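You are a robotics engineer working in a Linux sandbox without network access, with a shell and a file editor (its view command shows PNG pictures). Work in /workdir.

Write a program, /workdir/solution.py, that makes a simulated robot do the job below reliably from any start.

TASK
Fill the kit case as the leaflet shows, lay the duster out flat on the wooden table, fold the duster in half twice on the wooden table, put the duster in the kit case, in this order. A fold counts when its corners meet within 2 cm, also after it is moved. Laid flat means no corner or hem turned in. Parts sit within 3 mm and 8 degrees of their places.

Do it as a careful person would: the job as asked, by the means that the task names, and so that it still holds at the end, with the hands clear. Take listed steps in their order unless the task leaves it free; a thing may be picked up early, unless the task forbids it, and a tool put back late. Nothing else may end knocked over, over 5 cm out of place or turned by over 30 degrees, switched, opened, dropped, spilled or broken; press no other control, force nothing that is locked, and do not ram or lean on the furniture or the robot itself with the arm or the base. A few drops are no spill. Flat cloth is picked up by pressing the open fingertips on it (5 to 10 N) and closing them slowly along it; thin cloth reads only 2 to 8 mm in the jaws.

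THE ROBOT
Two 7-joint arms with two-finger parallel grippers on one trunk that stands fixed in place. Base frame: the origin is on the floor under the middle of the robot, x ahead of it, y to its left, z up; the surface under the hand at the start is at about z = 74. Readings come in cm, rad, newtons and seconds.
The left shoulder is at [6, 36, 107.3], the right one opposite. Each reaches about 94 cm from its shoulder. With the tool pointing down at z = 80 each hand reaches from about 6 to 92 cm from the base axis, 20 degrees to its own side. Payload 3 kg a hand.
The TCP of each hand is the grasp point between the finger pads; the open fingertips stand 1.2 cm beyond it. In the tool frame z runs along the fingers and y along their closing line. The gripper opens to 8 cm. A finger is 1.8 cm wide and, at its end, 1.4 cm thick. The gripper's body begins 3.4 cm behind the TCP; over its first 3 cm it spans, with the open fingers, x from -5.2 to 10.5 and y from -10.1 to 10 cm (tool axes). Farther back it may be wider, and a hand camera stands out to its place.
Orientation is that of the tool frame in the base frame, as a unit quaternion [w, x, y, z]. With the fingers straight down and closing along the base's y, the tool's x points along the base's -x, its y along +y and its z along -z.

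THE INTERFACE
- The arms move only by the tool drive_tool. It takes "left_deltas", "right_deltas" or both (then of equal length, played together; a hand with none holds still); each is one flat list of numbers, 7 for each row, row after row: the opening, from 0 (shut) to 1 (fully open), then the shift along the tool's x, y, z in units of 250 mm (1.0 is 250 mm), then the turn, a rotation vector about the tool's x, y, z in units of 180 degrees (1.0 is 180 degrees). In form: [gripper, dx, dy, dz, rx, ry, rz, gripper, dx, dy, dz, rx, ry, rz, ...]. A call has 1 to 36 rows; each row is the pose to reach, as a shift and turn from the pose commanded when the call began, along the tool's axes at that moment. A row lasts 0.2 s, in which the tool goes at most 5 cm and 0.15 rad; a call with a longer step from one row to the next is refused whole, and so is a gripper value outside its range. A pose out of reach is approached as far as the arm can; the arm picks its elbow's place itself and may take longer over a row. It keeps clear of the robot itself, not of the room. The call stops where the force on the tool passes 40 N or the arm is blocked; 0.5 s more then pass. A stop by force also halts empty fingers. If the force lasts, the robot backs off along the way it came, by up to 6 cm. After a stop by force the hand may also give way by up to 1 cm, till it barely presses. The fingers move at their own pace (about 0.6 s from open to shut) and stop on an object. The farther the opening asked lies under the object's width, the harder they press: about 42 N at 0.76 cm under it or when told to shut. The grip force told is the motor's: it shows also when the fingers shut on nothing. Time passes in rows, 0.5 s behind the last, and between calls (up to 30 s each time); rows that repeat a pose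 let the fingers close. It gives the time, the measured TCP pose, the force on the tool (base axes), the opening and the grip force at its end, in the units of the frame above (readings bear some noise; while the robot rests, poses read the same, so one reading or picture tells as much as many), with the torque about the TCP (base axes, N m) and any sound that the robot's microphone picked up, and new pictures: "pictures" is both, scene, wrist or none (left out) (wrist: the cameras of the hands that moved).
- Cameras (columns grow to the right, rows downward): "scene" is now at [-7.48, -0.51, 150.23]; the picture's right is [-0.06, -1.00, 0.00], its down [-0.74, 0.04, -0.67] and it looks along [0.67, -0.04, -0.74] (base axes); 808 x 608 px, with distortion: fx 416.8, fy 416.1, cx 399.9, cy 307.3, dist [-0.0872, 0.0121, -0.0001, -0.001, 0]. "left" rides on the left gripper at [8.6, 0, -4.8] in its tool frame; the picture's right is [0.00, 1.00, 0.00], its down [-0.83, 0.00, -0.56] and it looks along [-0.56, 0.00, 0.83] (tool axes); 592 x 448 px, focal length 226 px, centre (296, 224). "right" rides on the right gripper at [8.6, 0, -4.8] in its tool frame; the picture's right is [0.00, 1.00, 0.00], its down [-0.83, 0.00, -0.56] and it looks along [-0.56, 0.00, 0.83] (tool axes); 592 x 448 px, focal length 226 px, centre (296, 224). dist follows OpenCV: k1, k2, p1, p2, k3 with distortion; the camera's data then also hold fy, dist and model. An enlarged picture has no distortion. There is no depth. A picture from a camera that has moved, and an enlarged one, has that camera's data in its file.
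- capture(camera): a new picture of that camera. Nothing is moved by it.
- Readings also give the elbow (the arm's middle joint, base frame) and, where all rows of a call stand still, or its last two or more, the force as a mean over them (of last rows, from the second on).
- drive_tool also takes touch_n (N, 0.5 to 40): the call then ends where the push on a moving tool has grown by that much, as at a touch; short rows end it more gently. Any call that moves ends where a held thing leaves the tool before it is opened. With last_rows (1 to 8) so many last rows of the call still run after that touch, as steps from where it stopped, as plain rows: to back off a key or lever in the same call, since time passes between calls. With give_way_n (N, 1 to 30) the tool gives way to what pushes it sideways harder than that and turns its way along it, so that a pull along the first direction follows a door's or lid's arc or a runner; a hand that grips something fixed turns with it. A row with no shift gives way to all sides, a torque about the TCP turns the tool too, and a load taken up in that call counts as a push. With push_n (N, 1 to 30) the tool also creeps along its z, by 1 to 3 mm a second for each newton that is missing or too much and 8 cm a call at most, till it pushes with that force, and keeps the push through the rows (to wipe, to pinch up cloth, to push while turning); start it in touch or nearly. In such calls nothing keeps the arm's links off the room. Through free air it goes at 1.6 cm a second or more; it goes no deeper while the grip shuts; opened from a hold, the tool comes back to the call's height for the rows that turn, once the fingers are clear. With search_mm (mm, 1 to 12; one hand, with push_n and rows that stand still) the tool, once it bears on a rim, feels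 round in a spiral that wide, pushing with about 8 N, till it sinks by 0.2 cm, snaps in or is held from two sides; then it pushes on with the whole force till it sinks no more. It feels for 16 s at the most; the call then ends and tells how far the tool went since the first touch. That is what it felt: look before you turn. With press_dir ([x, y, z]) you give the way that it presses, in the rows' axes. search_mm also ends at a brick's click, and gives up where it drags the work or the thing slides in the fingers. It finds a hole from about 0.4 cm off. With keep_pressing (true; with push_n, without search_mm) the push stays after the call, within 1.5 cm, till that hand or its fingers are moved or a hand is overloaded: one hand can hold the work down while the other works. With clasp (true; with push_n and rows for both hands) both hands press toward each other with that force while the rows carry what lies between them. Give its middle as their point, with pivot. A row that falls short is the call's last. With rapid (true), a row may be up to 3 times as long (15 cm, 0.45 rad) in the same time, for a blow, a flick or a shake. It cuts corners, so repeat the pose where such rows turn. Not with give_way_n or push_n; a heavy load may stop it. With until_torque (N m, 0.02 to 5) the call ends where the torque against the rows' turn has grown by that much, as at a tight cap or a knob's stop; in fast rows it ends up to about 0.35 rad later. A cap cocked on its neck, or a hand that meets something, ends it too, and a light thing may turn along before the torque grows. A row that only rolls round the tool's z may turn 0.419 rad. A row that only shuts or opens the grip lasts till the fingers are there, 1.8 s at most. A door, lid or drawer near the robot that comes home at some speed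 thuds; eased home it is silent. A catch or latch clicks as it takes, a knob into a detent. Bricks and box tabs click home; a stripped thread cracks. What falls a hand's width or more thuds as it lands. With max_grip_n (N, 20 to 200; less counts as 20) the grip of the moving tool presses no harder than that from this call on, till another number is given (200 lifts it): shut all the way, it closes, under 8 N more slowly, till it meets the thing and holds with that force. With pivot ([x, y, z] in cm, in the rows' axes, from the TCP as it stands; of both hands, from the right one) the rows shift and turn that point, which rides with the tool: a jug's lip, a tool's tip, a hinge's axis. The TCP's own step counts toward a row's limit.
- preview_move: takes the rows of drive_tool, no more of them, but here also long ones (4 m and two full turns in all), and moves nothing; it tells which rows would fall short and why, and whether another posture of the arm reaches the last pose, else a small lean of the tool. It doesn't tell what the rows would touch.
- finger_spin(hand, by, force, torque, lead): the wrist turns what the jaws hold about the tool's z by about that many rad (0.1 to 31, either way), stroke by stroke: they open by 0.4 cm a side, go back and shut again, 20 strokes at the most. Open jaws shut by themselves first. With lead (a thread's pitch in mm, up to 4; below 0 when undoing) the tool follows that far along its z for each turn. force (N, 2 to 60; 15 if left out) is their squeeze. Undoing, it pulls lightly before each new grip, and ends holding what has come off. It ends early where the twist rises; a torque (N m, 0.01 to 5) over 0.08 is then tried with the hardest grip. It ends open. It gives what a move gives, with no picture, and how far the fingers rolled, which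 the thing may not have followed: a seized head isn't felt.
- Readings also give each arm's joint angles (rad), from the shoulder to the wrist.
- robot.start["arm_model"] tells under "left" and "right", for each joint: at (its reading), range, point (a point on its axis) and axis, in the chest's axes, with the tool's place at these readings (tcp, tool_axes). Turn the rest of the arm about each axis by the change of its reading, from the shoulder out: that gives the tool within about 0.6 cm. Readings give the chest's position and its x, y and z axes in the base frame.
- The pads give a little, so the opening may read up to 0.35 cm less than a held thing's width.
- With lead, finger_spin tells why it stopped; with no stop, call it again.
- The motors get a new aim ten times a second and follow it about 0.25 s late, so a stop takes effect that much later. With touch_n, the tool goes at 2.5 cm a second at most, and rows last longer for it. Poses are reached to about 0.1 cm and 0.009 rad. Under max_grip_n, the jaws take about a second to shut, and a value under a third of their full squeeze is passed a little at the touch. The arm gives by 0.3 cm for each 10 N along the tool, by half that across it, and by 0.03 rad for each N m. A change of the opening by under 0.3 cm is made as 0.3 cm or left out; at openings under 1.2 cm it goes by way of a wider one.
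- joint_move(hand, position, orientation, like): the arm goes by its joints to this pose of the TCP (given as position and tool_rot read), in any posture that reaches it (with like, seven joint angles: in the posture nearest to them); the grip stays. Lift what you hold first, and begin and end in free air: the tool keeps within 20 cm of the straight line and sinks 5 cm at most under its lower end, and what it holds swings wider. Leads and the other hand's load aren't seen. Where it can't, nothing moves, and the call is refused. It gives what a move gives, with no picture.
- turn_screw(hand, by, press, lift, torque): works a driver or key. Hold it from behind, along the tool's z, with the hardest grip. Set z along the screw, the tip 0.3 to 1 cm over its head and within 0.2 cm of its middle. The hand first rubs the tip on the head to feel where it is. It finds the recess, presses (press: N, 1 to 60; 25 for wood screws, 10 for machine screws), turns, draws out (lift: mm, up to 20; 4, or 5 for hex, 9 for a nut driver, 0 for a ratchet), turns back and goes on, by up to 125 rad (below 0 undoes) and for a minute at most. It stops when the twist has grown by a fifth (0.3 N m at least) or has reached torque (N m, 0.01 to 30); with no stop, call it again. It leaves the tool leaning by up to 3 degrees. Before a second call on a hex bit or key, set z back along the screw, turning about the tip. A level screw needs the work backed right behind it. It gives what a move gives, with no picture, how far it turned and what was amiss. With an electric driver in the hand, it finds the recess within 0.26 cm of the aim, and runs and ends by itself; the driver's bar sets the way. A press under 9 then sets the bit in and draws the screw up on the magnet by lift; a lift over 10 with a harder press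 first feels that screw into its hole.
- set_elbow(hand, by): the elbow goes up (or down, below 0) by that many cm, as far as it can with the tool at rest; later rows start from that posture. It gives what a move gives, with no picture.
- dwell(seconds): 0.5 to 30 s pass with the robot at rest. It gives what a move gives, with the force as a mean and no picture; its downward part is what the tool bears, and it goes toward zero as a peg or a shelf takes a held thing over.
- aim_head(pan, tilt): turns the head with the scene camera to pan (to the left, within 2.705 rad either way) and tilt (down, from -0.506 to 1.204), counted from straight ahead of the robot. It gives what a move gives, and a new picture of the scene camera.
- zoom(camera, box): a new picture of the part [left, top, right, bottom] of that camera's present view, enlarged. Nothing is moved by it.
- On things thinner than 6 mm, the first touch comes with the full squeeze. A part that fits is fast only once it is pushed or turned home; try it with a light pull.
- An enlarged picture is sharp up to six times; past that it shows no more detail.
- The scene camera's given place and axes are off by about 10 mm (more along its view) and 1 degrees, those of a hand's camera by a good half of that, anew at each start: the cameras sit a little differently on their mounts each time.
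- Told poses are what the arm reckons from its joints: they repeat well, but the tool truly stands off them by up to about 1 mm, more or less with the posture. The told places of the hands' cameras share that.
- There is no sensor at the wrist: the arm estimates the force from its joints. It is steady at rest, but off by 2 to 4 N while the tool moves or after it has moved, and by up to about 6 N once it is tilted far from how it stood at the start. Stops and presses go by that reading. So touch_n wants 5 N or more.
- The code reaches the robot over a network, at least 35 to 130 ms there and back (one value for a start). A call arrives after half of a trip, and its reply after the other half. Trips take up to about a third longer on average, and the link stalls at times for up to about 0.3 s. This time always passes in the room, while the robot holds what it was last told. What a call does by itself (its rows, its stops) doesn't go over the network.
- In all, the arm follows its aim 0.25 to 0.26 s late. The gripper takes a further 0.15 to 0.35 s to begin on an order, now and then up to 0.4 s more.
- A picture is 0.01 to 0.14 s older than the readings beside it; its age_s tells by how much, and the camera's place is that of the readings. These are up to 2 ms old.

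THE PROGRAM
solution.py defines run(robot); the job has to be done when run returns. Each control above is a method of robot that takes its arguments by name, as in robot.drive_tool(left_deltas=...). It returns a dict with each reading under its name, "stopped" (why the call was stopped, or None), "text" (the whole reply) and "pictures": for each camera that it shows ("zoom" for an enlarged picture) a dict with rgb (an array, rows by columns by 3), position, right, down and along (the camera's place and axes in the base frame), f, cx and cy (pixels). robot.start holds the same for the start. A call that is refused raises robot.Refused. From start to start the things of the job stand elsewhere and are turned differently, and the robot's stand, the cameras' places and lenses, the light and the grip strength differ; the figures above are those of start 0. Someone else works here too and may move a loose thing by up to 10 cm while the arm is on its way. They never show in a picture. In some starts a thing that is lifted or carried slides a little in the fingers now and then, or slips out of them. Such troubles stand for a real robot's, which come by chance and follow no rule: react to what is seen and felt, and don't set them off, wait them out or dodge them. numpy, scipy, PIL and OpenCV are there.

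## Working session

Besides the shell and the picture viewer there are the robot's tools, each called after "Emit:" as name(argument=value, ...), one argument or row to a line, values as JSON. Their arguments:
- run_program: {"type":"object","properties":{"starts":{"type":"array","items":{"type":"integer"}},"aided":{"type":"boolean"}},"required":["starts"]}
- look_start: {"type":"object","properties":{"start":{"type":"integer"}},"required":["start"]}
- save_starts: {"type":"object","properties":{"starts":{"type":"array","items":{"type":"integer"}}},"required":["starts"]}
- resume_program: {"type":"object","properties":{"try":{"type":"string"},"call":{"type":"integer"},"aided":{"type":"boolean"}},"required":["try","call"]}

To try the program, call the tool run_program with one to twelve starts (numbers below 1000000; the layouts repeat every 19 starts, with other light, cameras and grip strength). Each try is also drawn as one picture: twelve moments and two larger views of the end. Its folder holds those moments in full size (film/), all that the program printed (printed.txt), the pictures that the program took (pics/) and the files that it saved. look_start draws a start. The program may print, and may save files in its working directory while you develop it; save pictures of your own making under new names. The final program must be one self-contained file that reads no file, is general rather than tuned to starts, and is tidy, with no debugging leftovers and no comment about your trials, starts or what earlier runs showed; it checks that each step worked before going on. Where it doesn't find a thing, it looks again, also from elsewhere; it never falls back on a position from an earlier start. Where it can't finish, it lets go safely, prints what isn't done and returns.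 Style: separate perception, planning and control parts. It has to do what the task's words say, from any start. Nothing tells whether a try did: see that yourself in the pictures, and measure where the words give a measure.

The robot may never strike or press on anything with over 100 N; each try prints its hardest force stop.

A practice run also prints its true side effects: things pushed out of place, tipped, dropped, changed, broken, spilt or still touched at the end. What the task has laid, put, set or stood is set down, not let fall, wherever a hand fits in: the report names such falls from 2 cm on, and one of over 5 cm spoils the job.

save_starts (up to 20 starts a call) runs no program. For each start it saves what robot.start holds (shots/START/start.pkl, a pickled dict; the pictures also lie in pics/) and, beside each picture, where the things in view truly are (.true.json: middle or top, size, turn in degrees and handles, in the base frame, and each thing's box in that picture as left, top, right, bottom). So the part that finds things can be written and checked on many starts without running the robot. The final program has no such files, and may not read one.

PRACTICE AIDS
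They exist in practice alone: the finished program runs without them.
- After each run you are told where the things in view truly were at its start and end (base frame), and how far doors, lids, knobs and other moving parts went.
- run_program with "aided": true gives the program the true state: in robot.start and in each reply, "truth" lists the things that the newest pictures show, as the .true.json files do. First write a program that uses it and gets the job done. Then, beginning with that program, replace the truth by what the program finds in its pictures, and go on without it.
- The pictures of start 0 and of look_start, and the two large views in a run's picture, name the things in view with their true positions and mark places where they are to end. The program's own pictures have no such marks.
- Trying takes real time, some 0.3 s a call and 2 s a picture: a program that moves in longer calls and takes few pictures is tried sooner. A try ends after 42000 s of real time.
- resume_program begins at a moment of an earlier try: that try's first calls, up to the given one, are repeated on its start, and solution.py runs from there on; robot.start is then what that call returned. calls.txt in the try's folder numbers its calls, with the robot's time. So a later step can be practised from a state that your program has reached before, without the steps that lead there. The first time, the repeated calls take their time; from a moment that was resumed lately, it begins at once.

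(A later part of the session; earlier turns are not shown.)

```bash
cd /workdir && cat src/h_plan_duster.py
```

```text
PINCH_Z = TABLE_Z + FINGERTIP + 0.2
HALF_FOLD = DUSTER_SIDE / 2


class Pinch:
    """Where open fingertips close on the cloth: pressed on it, or with no `push`, from either side of it."""

    def __init__(self, site, yaw, pitch, opening, push=7.0, floor=TABLE_Z):
        tips = Pose((0, 0, 0), yaw, pitch).place([0, 0, FINGERTIP])
        self.pose = resting(Pose(at(site, 0) - tips, yaw, pitch), opening, floor + 0.15)
        self.opening, self.push = opening, push

    def shifted(self, shift):
        other = copy.copy(self)
        other.pose = self.pose.shifted(shift)
        return other

    def fingertips(self):
        """The corners of the two fingertips' ends."""
        half = self.opening / 2
        return self.pose.place([[[x, side * y, FINGERTIP] for x in (-0.9, 0.9) for y in (half, half + 1.4)]
                                for side in (-1, 1)])


def poses_of(pinches):
    return {hand: pinch.pose for hand, pinch in pinches.items()}


class Pair:
    """Two hands that hold the duster between them, and move as one."""

    def __init__(self, step):
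        across = (step["left"].position - step["right"].position)[:2]
        self.middle = (step["left"].position + step["right"].position)[:2] / 2
        self.span = float(np.linalg.norm(across))
        self.turn = wrap(bearing(across) - 90)
        self.angles = {hand: unwound(hand, step[hand]).angles - [self.turn, 0, 0] for hand in HANDS}

    def eased(self, share, lean):
        """The pair with its hands turned along the held edge by a share, and leaning toward the robot."""
        pair = copy.copy(self)
        pair.angles = {hand: np.array([yaw - share * wrap(yaw, 180), -lean * np.sign(heading(yaw)[0]), 0])
                       for hand, (yaw, _, _) in self.angles.items()}
        return pair

    def step(self, middle, z, span=None, turn=0.0):
        half = heading(90 + turn) * (self.span if span is None else span) / 2
        return {hand: leaned_into_reach(hand, Pose(at(middle + SIDE[hand] * half, z),
                                                   *self.angles[hand] + [turn, 0, 0]))
                for hand in HANDS}

    def can_turn(self, middle, turn=0.0):
        """Whether both wrists get to this turn without unwinding."""
        return all(abs(self.angles[hand][0] + turn - WRIST_MIDDLE[hand]
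                       - bearing(pose.position - SHOULDER[hand])) < 150
                   for hand, pose in self.step(middle, 100, None, turn).items())

    def swing(self, middle, low, high, turn=0.0):
        """Steps that lift the duster straight up to `low`, then carry and turn it on the way up."""
        return [self.step(self.middle + (middle - self.middle) * share, low + (high - low) * share ** 0.7,
                          None, self.turn + (turn - self.turn) * share) for share in np.linspace(0, 1, 6)]


def landed(step):
    """The step with the hands so low that their fingers can just open."""
    return {hand: resting(pose, 7.0, TABLE_Z + 0.45) for hand, pose in step.items()}


class Spread:
    """A plan to hold the duster up taut by two tips, and to draw it down on the table.

    Its lower edge lands at x = `first`, and the hands end at x = `last`.
    """

    def __init__(self, pinches, pair, lane, first, last, drop):
        self.pinches, self.pair, self.lane, self.first, self.last = pinches, pair, lane, first, last
        self.way = np.sign(last - first)
        self.touch_z = PINCH_Z + drop
        self.hang = np.array([min(first, last) + (16 if self.way > 0 else 12), lane])

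    def lift(self):
        return Pair(poses_of(self.pinches)).swing(self.hang, 90, self.touch_z + 2.5)

    def stretched(self):
        pair = Pair(poses_of(self.pinches))
        return pair.step(self.hang, self.touch_z + 2.5, min(pair.span + 14, 44))

    def lay(self, span):
        first, last, way, z = self.first, self.last, self.way, self.touch_z
        slope = np.linspace((first + way * 3.5, z - 2), (last - way * 1.5, PINCH_Z + 1.5), 4)
        steps = [self.pair.step((x, self.lane + max(span - 31, 0) / 2), height, span)
                 for x, height in ((first, z + 2.5), (first + way * 0.5, z), *slope, (last, PINCH_Z))]
        return steps[:-1] + [landed(steps[-1])]


class Fold:
    """A plan to lift the duster by its middle line, and to lay it down doubled round `centre`.

    The hanging halves are drawn in over the table's front edge, which brushes both backward.
    Where they bend on to the table, the layers shift against each other; so the hands lean
    forward, and bend them as much the other way.
    """

    def __init__(self, pinches, front, centre, lean, stretch, parting):
        self.pinches, self.front, self.centre, self.lean = pinches, front, centre, lean
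        self.parting = parting       # how far the fingers open as they push the crease over
        self.pair = Pair(poses_of(pinches))
        self.pair.span += stretch
        self.gathered = max(pinch.opening for pinch in pinches.values()) / 2

    def leaning(self, x, z):
        """A step in which the hands lean as far as the table and their reach let them."""
        upright = self.pair.step(np.array([x, self.centre[1]]), z)
        for lean in range(self.lean, -1, -3):
            step = {hand: pose.turned([0, 1, 0], lean) for hand, pose in upright.items()}
            if all(clearance([], pose, 0.0) > 0.8 and arm_stretch(hand, pose) < 70 for hand, pose in step.items()):
                break
        return step

    def lift(self):
        z = PINCH_Z + HALF_FOLD - self.gathered + 3.2
        return self.pair.swing(np.array([self.front + 5, self.centre[1]]), z, z) + [
            self.leaning(self.front + x, z) for x in (2, -0.5)]

    def lay(self):
        z = PINCH_Z + HALF_FOLD - self.gathered - 3.5
        end = self.centre + [HALF_FOLD / 2 - self.gathered + 0.7, 0]
        places = [(self.front - 0.5, z), (self.front + 4, z),
                  *np.linspace((self.front + 9, z), (end[0], PINCH_Z + 0.9), 6)[:-1]]
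        return [self.leaning(*place) for place in places] + [landed(self.pair.step(end, PINCH_Z))]


class Scoop:
    """A plan to take the folded duster by its four corners, which hang over the table's front edge.

    The right hand's fingers point along the bearing `way`, and down. One of them comes up
    under the corners, and the other closes down on them.
    """
    OVERHANG, ROLL = 2.7, 38

    def __init__(self, front, y, way):
        self.attitude = Pose((0, 0, 0), way + 90, 0, -self.ROLL)
        self.corner = np.array([front - 0.35 - 0.9 * abs(heading(way)[1]), y, TABLE_Z])
        self.pitch = -45 - way       # the hand's pitch when the duster's diagonal hangs plumb

    def step(self, under, up, opening=FULL_OPENING):
        """The step in which the lower fingertip is so far under the corners, and so far above the table."""
        fingertip = self.attitude.place([0, opening / 2, FINGERTIP])
        return {"right": self.attitude.moved_to(self.corner + [0, -under, up] - fingertip)}

    def way_in(self):
        return [self.step(*place) for place in ((-3, 6), (-3, -3), (1.7, -3), (2.0, -1.2), (2.9, 0.6))]

    def closing(self):
        """(step, opening) with which the jaws shut, while the lower finger keeps its place under the cloth."""
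        return [(self.step(2.9, 0.6 + (FULL_OPENING - opening) * 0.15, max(opening, 0.6)), opening)
                for opening in (*np.linspace(FULL_OPENING, 0.6, 9)[1:], 0.0)]

    def lift(self):
        """Steps that peel the duster off the table along its diagonal."""
        start, inward = self.closing()[-1][0]["right"].position, at(heading(-45), 0)
        return [{"right": leaned_into_reach("right", Pose(start + inward * along + UP * up, 45, pitch, roll))}
                for along, up, pitch, roll in ((2, 5, self.pitch / 2, -30), (7, 13, self.pitch, -15),
                                               (14, 26, self.pitch, 0))]


def hems(sheet, trailing):
    """(cost, tip, tip) of the stretches of the outline that may be hems, counter-clockwise.

    The duster's own corners stand far out and are pointed. Those that trailed when it was
    last laid (`trailing` is 1 for the far side, -1 for the near) lie most openly.
    """
    ends = [sheet.tip_at(tip.index + way * int(run / OUTLINE_STEP - 3))
            for tip in sheet.tips if tip.crisp for way, run in zip((-1, 1), tip.runs)]
    ends = [end for end in ends if dist(end.place, sheet.tip_near(end.place).place) > 4]
    found = []
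    for a, b in itertools.permutations(sheet.tips + ends, 2):
        length, count = dist(a.place, b.place), (b.index - a.index) % len(sheet.outline)
        if 19 < length < DUSTER_SIDE + 2.5 and count < len(sheet.outline) / 2:
            doubt = sum(np.clip(tip.angle - 92, 0, 50) / 21 - dist(tip.place, sheet.middle) / 6 - 0.25 * tip.crisp
                        for tip in (a, b))
            trailed = max(trailing * (tip.place - sheet.middle)[0] for tip in (a, b))
            too_long = max(length - DUSTER_SIDE - (sheet.area > 850), 0)
            found.append((5.5 + doubt + 3.7 * too_long - trailed / 36, a, b))
    return found


def likely_corners(sheet):
    """The tips: first those that stand out like the duster's own corners and lie near the robot."""
    return cheapest((max(tip.angle, 90) - 40 * tip.crisp - 4 * np.clip(min(tip.runs), 10, 20)
                     - 2 * dist(tip.place, sheet.middle) + tip.place[0], tip) for tip in sheet.tips)


def kite_flank(sheet, head):
    """The point on the side of the trailing end, after the duster was dragged by `head`."""
    spokes = sheet.outline - head.place
    reach = np.linalg.norm(spokes, axis=1)
    aside = np.abs(spokes @ perp(unit(spokes[reach.argmax()])))
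    return sheet.tip_at(int(np.where(reach > min(DUSTER_SIDE, reach.max() - 3), aside, -1).argmax()))


class DusterPlanner:
    """Works out where the hands take the duster, and where they lay it down."""

    def __init__(self, table, case):
        self.table, self.case = table, case
        self.obstacles = fixtures(table) + case_solids(case) + [
            Solid.box(case.place([ROW_X, 0], TABLE_Z), [3.0, 10.0, 10.0], about(UP, case.yaw))]
        self.case_side = case.place([CASE_HALF, CASE_HALF * [-1, 1]])[:, 1].max()
        self.lane = max(self.case_side + 20, 0.0)
        self.peeling = False         # whether only the top one of the duster's layers is to be taken
        self.refused = []            # (hand, pose) of pinches that the arms couldn't get to

    def allows(self, pinches):
        """Whether the hands fit at these pinches, with their fingertips on the table."""
        step = poses_of(pinches)
        if any(hand in step and dist(step[hand].position, pose.position) < 2
               and dist(step[hand].axes, pose.axes) < 0.15 for hand, pose in self.refused):
            return False
        return (all(self.table.holds(pinch.fingertips(), -0.3).all()
                    and is_free(self.obstacles, {hand: pinch.pose}, pinch.opening)
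                    for hand, pinch in pinches.items())
                and (len(step) < 2 or min(arms_gap({hand: pose.raised_to(z) for hand, pose in step.items()})
                                          for z in (PINCH_Z, 90)) > 0.6))

    def easiest(self, hand, pinches, shift=np.zeros(3)):
        """(cost, pinch) of the pinch that suits the arm best among those that fit, also when shifted; or None."""
        rated = sorted(((abs(pinch.pose.angles[1]) / 12 + strain(hand, pinch.pose), pinch) for pinch in pinches),
                       key=lambda choice: choice[0])
        return next(((cost, pinch) for cost, pinch in rated if self.allows({hand: pinch})
                     and (not shift.any() or self.allows({hand: pinch.shifted(shift)}))), None)

    def pinches(self, hand, sheet, tip):
        """(cost, pinch) of the ways to take a tip: best from either side of it, else along one of its edges."""
        half, pointed = np.radians(tip.angle / 2), tip.angle < 125
        depth = np.clip(2.1 / np.tan(half), 1.3, 3.5)
        ways = [(abs(skew) / 8, skew, depth, 0.55 * np.sign(skew) * np.sin(2 * half), 7.5 if pointed else 5.0)
                for skew in (0, -15, 15)]
        if pointed:
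            along = 2.0 + 1.4 / np.tan(2 * half)
            ways += [(5.0, side * (90 - tip.angle / 2), along * np.cos(half) + 1.4 * np.sin(half),
                      side * (along * np.sin(half) - 1.4 * np.cos(half)), 5.0) for side in (-1, 1)]
        if self.peeling or (sheet.area < 620 and abs(tip.angle - 90) < 18 and min(tip.runs) > 24):
            ways = [(abs(skew) / 15, skew, *((6.2, 0.0, 5.5) if self.peeling else (4.5, 0.0, 4.5)))
                    for skew in (0, -20, 20)]
        choices = []
        for (cost, skew, inside, aside, opening), flip in itertools.product(ways, (0, 180)):
            for more in (0, 1, 2, 3.5, 5):
                site = tip.place + tip.inward * (inside + more) - perp(tip.inward) * aside
                choice = self.easiest(hand, (Pinch(site, bearing(tip.inward) + skew + flip, pitch, opening,
                                                   floor=self.case.floor(site)) for pitch in (0, -12, 12, -24, 24)))
                if choice:
                    choices.append((cost + more + choice[0] + (wrist_turn(hand, choice[1].pose) / 150) ** 2, choice[1]))
                    break
        for _, pinch in choices:
            if max(sheet.depth(corners).max() for corners in pinch.fingertips()) < 0.25:
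                pinch.push = 0.0
        return choices

    def drag(self, hand):
        """Steps that hang the duster from one hand and draw it out along the table, to the left."""
        x, y = max(self.table.front + 16, 46), np.clip(self.case_side + 10, -16, self.table.left - 52)
        places = ((x, y, 123), (x, y + 3, 118), (x, y + 24, 94), (x, y + 45, PINCH_Z + 1))
        if hand == "right":
            places = ((x - 4, self.lane - 5, 116), (x, self.lane, 100), (x, self.lane + 12, PINCH_Z + 2))
        return [{hand: leaned_into_reach(hand, Pose(place, WRIST_MIDDLE[hand]))} for place in places]

    def spread(self, sheet, a, b, is_hem):
        """The best plan to spread the duster from two tips, or None.

        A hem is laid with the same face up, since turning it over twists its corners. It is best
        drawn away from the robot, so that the table's edge wipes the trailing hem open.
        """
        rated = []
        for behind, tips in ((False, (a, b)), (True, (b, a))):
            turn = wrap(bearing(tips[0].place - tips[1].place) - 90)
            choices = (self.pinches(hand, sheet, tip) if abs(turn) < 115 else [] for hand, tip in zip(HANDS, tips))
            for (first, left), (second, right) in itertools.product(*choices):
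                askew = sum(abs(wrap(pinch.pose.yaw - turn)) for pinch in (left, right))
                rated.append((first + second + (turn / 70) ** 2 + askew / 120 + 9 * (is_hem and not behind),
                              ({"left": left, "right": right}, behind and is_hem)))
        middle, across = (self.table.front + 14, self.lane + 4), perp(unit(b.place - a.place))
        options = list(itertools.islice(
            ((pinches, away) for pinches, away in cheapest(rated)
             if Pair(poses_of(pinches)).can_turn(middle) and self.allows(pinches)), 10))
        plans = (self.fit_spread(pinches, away, abs((Pair(poses_of(pinches)).middle - a.place) @ across), is_hem)
                 for pinches, away in options + [(pinches, False) for pinches, away in options[:3] if away])
        return next(filter(None, plans), None)

    def fit_spread(self, pinches, away, inset, is_hem):
        """The plan that lays the duster between the table's edge and the leaflet, or None."""
        pair, front, inset = Pair(poses_of(pinches)), self.table.front, np.clip(inset, 1.2, 3.0)
        for ease, lane in itertools.product(((0, 0), (0.5, 0), (1, 0), (1, 12), (1, 22)),
                                            self.lane + np.array([0, 4, 8])):
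            back = self.table.clear_to(lane - 19, lane + 19) - 0.7
            margin = np.clip(back - front - DUSTER_SIDE - 0.5, 1.7, 3.5) if is_hem else 9.0
            first, last = min(back, front + 42), front + margin + inset
            if away:
                first, last = front - 4, front + margin + DUSTER_SIDE - inset
            plan = Spread(pinches, pair.eased(*ease), lane, first, last, DUSTER_SIDE - inset)
            steps = plan.lay(DUSTER_SIDE - 2.5)
            if all(plan.pair.can_turn(np.array([x, lane])) and is_free(self.obstacles, step, 7.0)
                   for x, step in ((last, steps[-1]), (first, steps[0]))) and all(
                       is_free(self.obstacles, step) for step in plan.lift()[1::2]):
                return plan
        return None

    def stroke(self, hand, site, shift):
        """The press of shut fingertips on a site, from which they are free to slide by `shift`; or None."""
        for yaws in ((0, 180), (30, -30, 60, -60, 90, -90)):
            choice = self.easiest(hand, (Pinch(site, yaw, pitch, 0.0, 6.0) for yaw in yaws
                                         for pitch in (0, 8, -8, 16, -16)), shift)
            if choice:
                return choice[1]
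        return None

    def smoothing(self, sheet):
        """(presses, shifts) that draw the corners of a nearly flat duster out square, two at a time."""
        corners = sheet.quadrilateral()
        middle = corners.mean(0)
        turn = np.mean([wrap(bearing(corner - middle) - 45, 90) for corner in corners])
        spokes = heading(turn - 45 + 90 * np.arange(4)).T
        tips = np.array([max(corner, sheet.outline[(sheet.outline @ spoke).argmax()], key=spoke.dot)
                         for corner, spoke in zip(corners, spokes)])
        square = spokes * (DUSTER_SIDE + 0.4) / np.sqrt(2)
        back = self.table.clear_to(middle[1] - 19, middle[1] + 19)
        middle[0] = min(max(middle[0], self.table.front + 1 + square[:, 0].max()), back - 1.5 - square[:, 0].max())
        shifts, strokes = middle + square - tips, []
        for way, ends in sorted(((1, [1, 0]), (-1, [2, 3])), key=lambda hem: hem[0] * shifts[hem[1], 0].sum()):
            pulls = {hand: np.array([way * max(way * shifts[k, 0], 0), shifts[k, 1], 0]) for hand, k in zip(HANDS, ends)}
            presses = {hand: self.stroke(hand, tips[k] - spokes[k] * 2.7, pulls[hand]) for hand, k in zip(HANDS, ends)}
            if all(presses.values()) and self.allows(presses):
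                strokes.append((presses, pulls))
        return strokes

    def fit_fold(self, pinches, centre, half_width, *manner):
        """The plan that lays the doubled duster round `centre`, if it and the hands have room there."""
        plan = Fold(pinches, self.table.front, centre, *manner)
        if (centre[1] - half_width > self.case_side + 1.5 and plan.pair.can_turn(centre)
                and all(is_free(self.obstacles, step, 3.0) for step in plan.lift()[-3:] + plan.lay())):
            return plan
        return None

    def first_fold(self, corners, trailing):
        """The plan for the flat duster with these corners, or None.

        The middle line is measured from the hem that trailed, since that one lies without slack.
        """
        ends = {}
        for hand, far, near in (("right", *corners[[0, 3]]), ("left", *corners[[1, 2]])):
            slack = np.clip(DUSTER_SIDE - dist(far, near), 0, 1.2)
            ends[hand] = (far + near) / 2 + unit(near - far) * trailing * slack / 2
        across = unit(ends["left"] - ends["right"])
        choices = {hand: self.easiest(hand, (Pinch(end - SIDE[hand] * across * 1.3, bearing(-SIDE[hand] * across),
                                                   pitch, 5.5) for pitch in (0, 8, 14)))
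                   for hand, end in ends.items()}
        pinches = {hand: choice[1] for hand, choice in choices.items() if choice}
        spots = cheapest((abs(x - max(14, 50 - self.table.front)) + abs(y - 4) / 2, (x, y))
                         for x in (12.5, 14, 16, 18, 20, 22) for y in (1, 4, 7, 10, 13))
        if len(pinches) < 2 or not self.allows(pinches):
            return None
        for margin, (x, y) in itertools.product((2.0, 0.8), spots):
            centre, half = np.array([self.table.front + x, self.lane + y]), np.array([HALF_FOLD / 2, 0])
            if all(self.second_fold(centre + off + half, centre + off - half)
                   for off in margin * np.array([[1, -1], [1, 0.6], [-0.6, 0]])):
                plan = self.fit_fold(pinches, centre, HALF_FOLD, 72, 0.0, 3.0)
                if plan:
                    return plan
        return None

    def second_fold(self, crease, hem):
        """The plan for the strip, from the middles of its crease and of its hems, or None.

        The hands lean outward, so that their fingertips bite with an edge and gather both layers.
        """
        inward = unit(crease - hem)
        for lean in (18, 14, 10):
            pinches = {"left": Pinch(hem + inward * 1.7, bearing(inward), -20, FULL_OPENING, 9.0),
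                       "right": Pinch(crease - inward * 1.55, bearing(-inward), -lean, 6.8, 9.0)}
            for x, y in itertools.product((15, 13.5), (2, 5, -1, 8)) if self.allows(pinches) else ():
                centre = np.array([self.table.front + x, self.lane + y])
                plan = self.fit_fold(pinches, centre, HALF_FOLD / 2 + 3, 45, 0.8, FULL_OPENING)
                if plan:
                    return plan
        return None

    def overhang(self, square):
        """How far the folded duster's four corners stand out over the table's front edge."""
        return self.table.front - square.quadrilateral()[2, 0]

    def slide(self, square):
        """(press, shift) with which the left hand draws the folded duster's corners over the edge, or None."""
        corners = square.quadrilateral()
        near, shift = corners[2:].mean(0), np.array([self.overhang(square) - Scoop.OVERHANG, 0, 0])
        site = near + unit(corners[:2].mean(0) - near) * 6.2
        choice = self.easiest("left", (Pinch(site, 0, pitch, 6.5, 5.0) for pitch in (0, 8, 16)), shift)
        return choice and (choice[1], shift)

    def scoops(self, square):
        """The plans to take the folded duster by its overhanging corners, the best first."""
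        return [Scoop(self.table.front, square.quadrilateral()[2, 1], way) for way in (-58, -64, -70)]

    def in_tray(self, along, up, pitch, roll, opening=0.0):
        """A step over the tray's diagonal, in which the hand keeps as much of its pitch as it has room for."""
        place = self.case.place(TRAY_MIDDLE + heading(-45) * along, TRAY_Z + up)
        poses = [leaned_into_reach("right", Pose(place, self.case.yaw + 45, less, roll))
                 for less in np.linspace(pitch, 0, 8)]
        return {"right": max(poses, key=lambda pose: min(clearance(self.obstacles, pose, opening), 0.6))}

    def stow(self, scoop):
        """Steps that lay the hanging duster in the tray, from its far right corner to its near left."""
        return [self.in_tray(along, up, scoop.pitch, roll) for along, up, roll in (
            (9, 28, 0), (9, 22, 0), (3, 17, -8), (-3, 10.5, -15), (-6.8, 5, -15), (-7.2, 2.7, -15))]

    def is_stowed(self, sheet):
        """Whether this is the outline of the duster lying neatly folded on the tray's floor."""
        inside = np.abs(self.case.local(sheet.outline) - TRAY_MIDDLE) < TRAY_HALF + 0.5
        return bool(inside.all()) and sheet.is_quarter()

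    def leave(self, scoop):
        """(step, opening) with which the upper finger lays the held corners over, and the hand leaves the tray."""
        places = [*np.linspace((-7.2, 2.7, -15, 0), (-10, 4.4, -10, 4), 7)[1:],
                  *np.linspace((-10, 4.4, -10, 4), (-12, 9, 0, 4), 6)[1:]]
        return [(self.in_tray(along, up, scoop.pitch / 2, roll, opening), opening) for along, up, roll, opening in places]
```

```bash
cd /workdir && cat src/e_sheet.py src/k_arms.py src/m_place.py
```

```text
DUSTER_SIDE = 33.3
OUTLINE_STEP = 0.25


class Tip:
    """A convex corner of the duster's outline; `crisp` if two hems lie flat and meet in it."""

    def __init__(self, index, place, angle, inward, runs=(0.0, 0.0), crisp=False):
        self.index, self.place, self.angle, self.inward = index, place, angle, inward
        self.runs, self.crisp = runs, crisp


class Sheet:
    """The duster's outline as it is seen from above."""

    def __init__(self, plan, threshold):
        self.low, self.cell = plan.low, plan.cell
        blue = cv2.GaussianBlur(blueness(plan.rgb), (0, 0), 1) * plan.seen
        mask = ndimage.binary_opening(blue > threshold, iterations=2)
        mask = ndimage.binary_fill_holes(largest_patch(mask, blue > 0.33))
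        self.area = mask.sum() * self.cell ** 2
        self.found = self.area > 60
        if not self.found:
            return
        self.cut = not ndimage.binary_erosion(plan.seen, iterations=3)[mask].all()
        self.middle = plan.places[mask].mean(0)
        self.inside = self.cell * np.where(mask, ndimage.distance_transform_edt(mask) - 0.5,
                                           0.5 - ndimage.distance_transform_edt(~mask))
        self.outline = self.trace(mask)
        self.tips = self.find_tips()

    def trace(self, mask):
        """Evenly spaced points round the mask, counter-clockwise."""
        contours = cv2.findContours(np.uint8(mask), cv2.RETR_EXTERNAL, cv2.CHAIN_APPROX_NONE)[0]
        ring = self.low + self.cell * max(contours, key=len)[:, 0, ::-1]
        if cv2.contourArea(np.float32(ring), True) < 0:
            ring = ring[::-1]
        ring = ndimage.uniform_filter1d(ring, 3, axis=0, mode="wrap")
        way = np.r_[0, np.cumsum(np.linalg.norm(np.diff(ring, axis=0), axis=1))]
        steps = np.arange(0, way[-1], OUTLINE_STEP)
        return np.stack([np.interp(steps, way, ring[:, k]) for k in (0, 1)], 1)

    def depth(self, points):
        """How far points lie inside the outline."""
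        cells = (np.asarray(points, float)[..., :2] - self.low) / self.cell
        return ndimage.map_coordinates(self.inside, np.moveaxis(np.atleast_2d(cells), -1, 0),
                                       order=1, cval=-9.0)

    def stretch(self, first, count):
        return self.outline[(first + np.sign(count) * np.arange(abs(count) + 1)) % len(self.outline)]

    @staticmethod
    def bulge(line):
        """How far a stretch of the outline strays from its chord."""
        return float(np.abs((line - line[0]) @ perp(unit(line[-1] - line[0]))).max())

    def straight_run(self, index, way):
        count = 8
        while count < 150 and self.bulge(self.stretch(index, way * (count + 4))) < 0.8:
            count += 4
        return count * OUTLINE_STEP

    def find_tips(self, span=12):
        ahead, behind = (np.roll(self.outline, k, 0) - self.outline for k in (-span, span))
        angles = np.degrees(np.arctan2(behind[:, 1], behind[:, 0])
                            - np.arctan2(ahead[:, 1], ahead[:, 0])) % 360
        sharpest = ndimage.minimum_filter1d(angles, 2 * span + 1, mode="wrap")
        return [Tip(i, self.outline[i], angles[i], heading(bearing(ahead[i]) + angles[i] / 2),
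                    (self.straight_run(i, -1), self.straight_run(i, 1)), self.is_crisp(i))
                for i in np.flatnonzero((angles == sharpest) & (angles < 140))]

    def is_crisp(self, index):
        sides = [self.stretch(index + 4 * way, 28 * way) for way in (-1, 1)]
        ways = [unit(side[-6:].mean(0) - side[:6].mean(0)) for side in sides]
        across = [side @ perp(way) for side, way in zip(sides, ways)]
        if max(np.abs(values - values.mean()).max() for values in across) > 0.19 or abs(
                ways[0] @ ways[1]) > 0.3:
            return False
        apex = np.linalg.solve([perp(way) for way in ways], [values.mean() for values in across])
        return dist(apex, self.outline[index]) < 0.55

    def tip_near(self, point):
        return min(self.tips, key=lambda tip: dist(tip.place, point[:2]))

    def tip_at(self, index):
        """Any point of the outline, treated as a tip."""
        index %= len(self.outline)
        along = unit(self.stretch(index, 8)[-1] - self.stretch(index, -8)[-1])
        return Tip(index, self.outline[index], 180.0, perp(along))

    def quadrilateral(self):
        """The corners of the four straight lines that most of the outline follows.

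        They run counter-clockwise from the far right one.
        """
        box = cv2.boxPoints(cv2.minAreaRect(np.float32(self.outline)))
        angles = wrap(bearing(box[1] - box[0]), 90) + np.array([0.0, 90, 180, 270])
        offsets = (self.outline @ heading(angles)).max(0)
        for _ in range(3):
            side = (self.outline @ heading(angles) - offsets).argmax(1)
            fit = optimize.least_squares(
                lambda q: np.r_[(self.outline * heading(q[4:][side]).T).sum(1) - q[side],
                                (q[4:] - angles) / 20],
                [*offsets, *angles], loss="soft_l1", f_scale=0.2).x
            offsets, angles = fit[:4], fit[4:]
        return np.array([np.linalg.solve(heading(angles[[k - 1, k]]).T, offsets[[k - 1, k]])
                         for k in range(4)])

    def sides(self):
        corners = self.quadrilateral()
        return np.linalg.norm(corners - np.roll(corners, 1, 0), axis=1)

    def bluntness(self):
        """How far the outline keeps away from a corner of its four sides, at its worst."""
        return float(-self.depth(self.quadrilateral()).min())

    def shortfall(self):
        """How far the outline falls short of the duster's full spread, at its worst."""
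        corners = self.quadrilateral()
        rim = np.linspace(corners, np.roll(corners, 1, 0), 20).reshape(-1, 2)
        return float(max(-self.depth(rim).min(), (DUSTER_SIDE - self.sides().min()) * 0.6))

    def reach(self, start, way):
        """How far the outline lies from a point inside it, in the direction `way`."""
        lengths = np.arange(0, 50, 0.05)
        return float(lengths[np.argmax(self.depth(start + np.outer(lengths, way)) < 0)])

    def middle_line(self):
        """For the duster folded once, its hems toward the robot: the middles of its crease and hems.

        None if the outline isn't that of a half.
        """
        corners, sides = self.quadrilateral(), self.sides()
        if np.abs(sides[1::2] - DUSTER_SIDE).max() > 1.5 or np.abs(sides[::2] - 16).max() > 1.7:
            return None
        crease, hem = corners[:2].mean(0), corners[2:].mean(0)
        out = unit(hem - crease)
        beyond = min(self.reach(hem - out * 4 + perp(out) * aside, out) for aside in (-4.6, 4.6)) - 4
        return crease, hem + out * beyond

    def is_quarter(self):
        """Whether the outline is that of the duster neatly folded twice."""
        return bool(np.all(np.abs(self.sides() - 16.5) < 1.4) and self.area < 293)


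# =====================================================================================
# Control
# =====================================================================================

class Unfinished(Exception):
    """A part of the job can't be done."""


class Arms:
    """Moves the hands through steps in the base frame and keeps the latest readings."""
    ROWS, ROW_TURN = 36, 7.2

    def __init__(self, robot):
        self.robot = robot
        self.readings = dict(robot.start)
        self.opening = {hand: self.width(hand) for hand in HANDS}
        self.obstacles = []
        self.stopped = None

    def pose(self, hand):
        return unwound(hand, Pose.read(self.readings, hand))

    def poses(self, hands=HANDS):
        return {hand: self.pose(hand) for hand in hands}

    def width(self, hand):
        return self.readings[hand + "_gripper_width"]

    def force(self, hand):
        return np.array(self.readings[hand + "_ft_force"])

    def is_at(self, step):
        return all(dist(self.pose(hand).position, pose.position) < 1.2
                   and np.linalg.norm(turn_between(self.pose(hand).axes, pose.axes)) < 0.06
                   for hand, pose in step.items())

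    def deltas(self, rows, openings):
        """The robot's form of steps, each with an opening for every hand."""
        deltas = {}
        for hand, now in self.poses(rows[0]).items():
            turn, deltas[hand + "_deltas"] = np.zeros(3), []
            for row, opening in zip(rows, openings):
                turn = continued(turn, turn_between(now.axes, row[hand].axes))
                deltas[hand + "_deltas"] += map(float, (
                    np.clip(opening[hand] / FULL_OPENING, 0, 1),
                    *(row[hand].position - now.position) @ now.axes / 25, *turn / np.pi))
        return deltas

    def send(self, rows, openings, **options):
        """Drives through short steps in one call; True unless it is stopped."""
        self.readings.update(self.robot.drive_tool(pictures="none", **self.deltas(rows, openings), **options))
        self.opening.update(openings[-1])
        self.stopped = self.readings["stopped"]
        return not self.stopped

    def move(self, *steps, pace=4.5, opening=None, **options):
        """Takes the hands through steps, `pace` cm a row; True if they arrive.

        The jaws go to `opening`, which may be a dict with a value for each hand.
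        """
        hands = [hand for hand in HANDS if any(hand in step for step in steps)]
        for hand in hands:
            self.lift_elbow(hand)
        grip = {hand: self.opening[hand] if opening is None else opening for hand in hands}
        if isinstance(opening, dict):
            grip = {hand: opening[hand] for hand in hands}
        rows = interpolated(self.poses(hands), steps, pace, self.ROW_TURN)
        batches = (rows[first:first + self.ROWS] for first in range(0, len(rows), self.ROWS))
        return all(self.send(batch, [grip] * len(batch), **options) and self.is_at(batch[-1])
                   for batch in batches)

    def play(self, rows):
        """Drives through (step, opening) rows that lie close together; True unless that is stopped."""
        steps, openings = [self.poses(rows[0][0])], []
        for step, opening in rows:
            fine = interpolated(steps[-1], [step], 4.5, self.ROW_TURN)
            steps, openings = steps + fine, openings + [dict.fromkeys(step, opening)] * len(fine)
        return self.send(steps[1:], openings)

    def can_reach(self, steps):
        """Whether the robot can take the way through these steps."""
        rows = interpolated(self.poses(), steps, 40.0, 70.0)[:self.ROWS]
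        try:
            reply = self.robot.preview_move(**self.deltas(rows, [self.opening] * len(rows)))
        except self.robot.Refused:
            return False
        return "fall short" not in reply["text"]

    def can_follow(self, steps):
        """Whether the way through these steps is clear of the room, and the robot can take it."""
        moving = {hand for step in steps for hand in step}
        return all(arms_gap(step) > 0.5 and min(clearance(self.obstacles, step[hand], 0.0) for hand in moving) > 0.2
                   for step in interpolated(self.poses(), steps, 3.0, 10.0)[1:]) and self.can_reach(steps)

    def travel(self, goal, onward=(), opening=None):
        """Takes hands through free air to a step, one first if need be, provided they can go onward."""
        routes = [[goal]] + [[{hand: goal[hand]}, goal] for hand in goal if len(goal) > 1]
        route = next((route for route in routes if self.can_follow([*route, *onward])), None)
        return route is not None and self.move(*route, opening=opening)

    def lift_elbow(self, hand):
        """Brings an elbow back up that has wandered aside, so that it stays clear of the room."""
        pose = self.pose(hand)
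        aside = perp(unit((pose.place([0, 0, -20.7]) - SHOULDER[hand])[:2]))
        if pose.position[2] > 81 and abs((self.readings[hand + "_elbow"] - SHOULDER[hand])[:2] @ aside) > 9:
            with contextlib.suppress(self.robot.Refused):
                self.readings.update(self.robot.set_elbow(hand=hand, by=20))

    def is_tangled(self, hand):
        """Whether the upper arm or the forearm has rolled far from where it is with the elbow up."""
        joints = self.readings[hand + "_joint angles"]
        return max(abs(joints[2]), abs(joints[4])) > 1.2

    def untangle(self, hand, pose):
        """Takes an arm by its joints to a pose, with the elbow up and the wrist unwound."""
        azimuth = np.radians(bearing(pose.position - SHOULDER[hand])) * -SIDE[hand]
        roll = azimuth + np.radians(unwound(hand, pose).yaw) * SIDE[hand]
        x, y, z, w = Rotation.from_matrix(pose.axes).as_quat()
        with contextlib.suppress(self.robot.Refused):
            self.readings.update(self.robot.joint_move(
                hand=hand, position=pose.position.tolist(), orientation=[w, x, y, z],
                like=[azimuth, -0.5, 0.0, 2.5, 0.0, 1.1, roll]))

    def jaws(self, hands, opening, rows=1, **options):
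        """Opens or shuts the fingers, evenly over so many rows."""
        return self.send([self.poses(hands)] * rows,
                         [{hand: self.opening[hand] + (opening - self.opening[hand]) * (k + 1) / rows
                           for hand in hands} for k in range(rows)], **options)

    def shift(self, hands, shift, **options):
        return self.move({hand: self.pose(hand).shifted(shift) for hand in hands}, **options)

    def rise(self, hands, z, **options):
        """Lifts those hands straight up that are lower than z."""
        low = {hand: leaned_into_reach(hand, pose.raised_to(z)) for hand, pose in self.poses(hands).items()
               if pose.position[2] < z - 0.5}
        return not low or self.move(low, **options)


class Eyes:
    """Takes pictures with the hands' cameras, corrected for their mounts and colour casts."""

    def __init__(self, robot):
        self.robot = robot
        self.mount = {hand: np.zeros(6) for hand in HANDS}
        self.gains = {}

    def corrected(self, hand, data):
        picture = Picture.read(data).remounted(self.mount[hand])
        return picture.tinted(self.gains.setdefault(hand, wood_gains(picture)))

    def look(self, hand):
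        return self.corrected(hand, self.robot.capture(camera=hand)["pictures"][hand])

    def enlarge(self, hand, picture, points, margin):
        """An enlarged picture of the points and their surroundings, which the present `picture` shows."""
        around = np.vstack([points + at(heading(angle) * margin * 1.4, 0) for angle in range(45, 360, 90)])
        return self.corrected(hand, self.robot.zoom(camera=hand, box=picture.box_round(around))["pictures"]["zoom"])


class Workplace:
    """The robot at its table: surveys it, and takes the hands about it."""
    LOOKOUTS = ((40, -34), (52, -18), (50, -48))
    RACK_VIEWS = {"right": ((-4, 2, 94, 0, 10), (-6, -2, 100, 70, 10), (-6, 3, 100, -80, 10)),
                  "left": ((-12, 20, 104, -30, 0), (-8, 24, 108, -90, 0), (-6, 24, 104, -140, 0))}
    CASE_VIEWS = ((6, -6, -90), (-3, -11, 0), (16, -6, -60), (-3, 16, 0), (-12, 0, -90))

    def __init__(self, robot):
        self.arms, self.eyes = Arms(robot), Eyes(robot)
        self.case = self.table = None

    # ---- getting about

    def park(self, hand):
        """A pose in which a hand is out of the other's way and view."""
        if hand == "left":
            return Pose((34, 42, 112))
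        return Pose((28, -42 if self.case is None else self.case.middle[1] - 13, 114))

    def make_room_for(self, hand):
        other = HANDS[1 - HANDS.index(hand)]
        if not self.arms.is_at({other: self.park(other)}):
            self.go({other: self.park(other)})

    def go(self, goal, onward=(), opening=None):
        """Takes hands to a step by a free way: directly, from above, or from their parking places."""
        arms = self.arms
        over = {hand: leaned_into_reach(hand, pose.raised_to(max(pose.position[2], 104)))
                for hand, pose in goal.items()}
        arms.rise(goal, min(88, *(pose.position[2] for pose in goal.values())))
        if arms.travel(goal, onward, opening):
            return True
        for retreat in (False, True):
            arms.rise(goal, 104)
            for hand in goal if retreat else ():
                arms.travel({hand: self.park(hand)})
                arms.untangle(hand, self.park(hand))
            if arms.travel(over, [goal, *onward], opening) and arms.move(goal):
                return True
        return False

    def approach(self, step, opening, height=84):
        """Takes open hands down on a step from above."""
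        above, near = ({hand: pose.raised_to(z(pose)) for hand, pose in step.items()}
                       for z in (lambda pose: height, lambda pose: pose.position[2] + 2.5))
        return (self.go(above, [step], opening) and self.arms.move(near, pace=3.0)
                and self.arms.move(step, pace=1.3))

    def hop(self, goal, opening=None):
        """Takes the right hand over the things on the table to a pose; True if it arrives."""
        start, middle = self.arms.pose("right"), self.case.place([-3, -4])
        for height in (94, 104):
            up, down = ([leaned_into_reach("right", higher) for higher in climb(
                self.table, pose, height - pose.position[2]) if pose.position[2] < height] for pose in (start, goal))
            leaving, coming = (leaned_into_reach("right", pose.moved_to(at(middle, height))) for pose in (start, goal))
            for detour in ([], [leaving], [coming], [leaving, coming]):
                steps = [{"right": pose} for pose in (*up, *detour, *down[::-1], goal)]
                if self.arms.can_follow(steps):
                    return self.arms.move(*steps, opening=opening)
        return False

    # ---- surveying

    def case_views(self):
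        """Pictures of the case and its surroundings, from one side after another."""
        for x, y, yaw in self.CASE_VIEWS:
            if self.hop(pulled_into_reach("right", Pose(self.case.place([x, y], 109), yaw, 5)), FULL_OPENING):
                yield self.eyes.look("right")

    def remeasure_case(self, picture, empty):
        """Takes up the place of the case from a picture; False if that doesn't show it."""
        rough, match = match_outline(picture.above_fingers(), self.case)
        case = match > 0.55 and refine_case(self.eyes.enlarge("right", picture, rough.rack_corners(), 1.0), rough, empty)
        self.case = case or self.case
        return bool(case)

    def find_case(self):
        for x, y in self.LOOKOUTS:
            self.go({"left": self.park("left"), "right": Pose((x, y, 114))})
            case, match = match_rack(self.eyes.look("right"), (x - 5, y - 41), (x + 60, y + 34),
                                     0.25, range(-30, 31, 5))
            if match > 0.7:
                return case
        raise Unfinished("the kit case can't be found")

    def overview(self):
        """Pictures of the whole table from both hands."""
        x, y = self.case.middle
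        self.go({"left": Pose((x - 3, y + 45, 116), 0, 5),
                 "right": pulled_into_reach("right", Pose((x, y + 3, 112), 0, 10))})
        return {hand: self.eyes.look(hand) for hand in HANDS}

    def rack_views(self, hand):
        """Traced pictures of the empty rack from several sides."""
        views = []
        self.make_room_for(hand)
        for x, y, z, yaw, pitch in self.RACK_VIEWS[hand]:
            pose = Pose(self.case.place([ROW_X + x, y], z), yaw, pitch)
            self.arms.move({hand: pulled_into_reach(hand, pose)})
            views.append(self.rack_view(hand, self.eyes.look(hand)))
        return views

    def rack_view(self, hand, picture):
        picture = self.eyes.enlarge(hand, picture, self.case.rack_corners(), 2.0)
        return picture, trace_rack(picture, self.case)

    def survey(self):
        """Finds the case and the table, and how the cameras sit on the hands."""
        for _ in range(3):
            self.eyes.mount = {hand: np.zeros(6) for hand in HANDS}
            self.case = self.find_case()
            overview = self.overview()
            views = {"right": [self.rack_view("right", overview["right"])] + self.rack_views("right"),
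                     "left": self.rack_views("left")}
            views = {hand: [view for view in views[hand] if view[1]] for hand in HANDS}
            if len(views["right"]) < 3 or len(views["left"]) < 2:
                continue
            right, self.case, misfit = calibrate(views["right"], self.case)
            left, _, other_misfit = calibrate(views["left"], self.case, fixed=True)
            self.eyes.mount = {"left": left, "right": right}
            self.table = Table([overview[hand].remounted(self.eyes.mount[hand]) for hand in HANDS])
            if self.table.found and max(misfit, other_misfit) < 0.04:
                self.arms.obstacles = fixtures(self.table) + case_solids(self.case)
                return
        raise Unfinished("the table and the case can't be measured")
```

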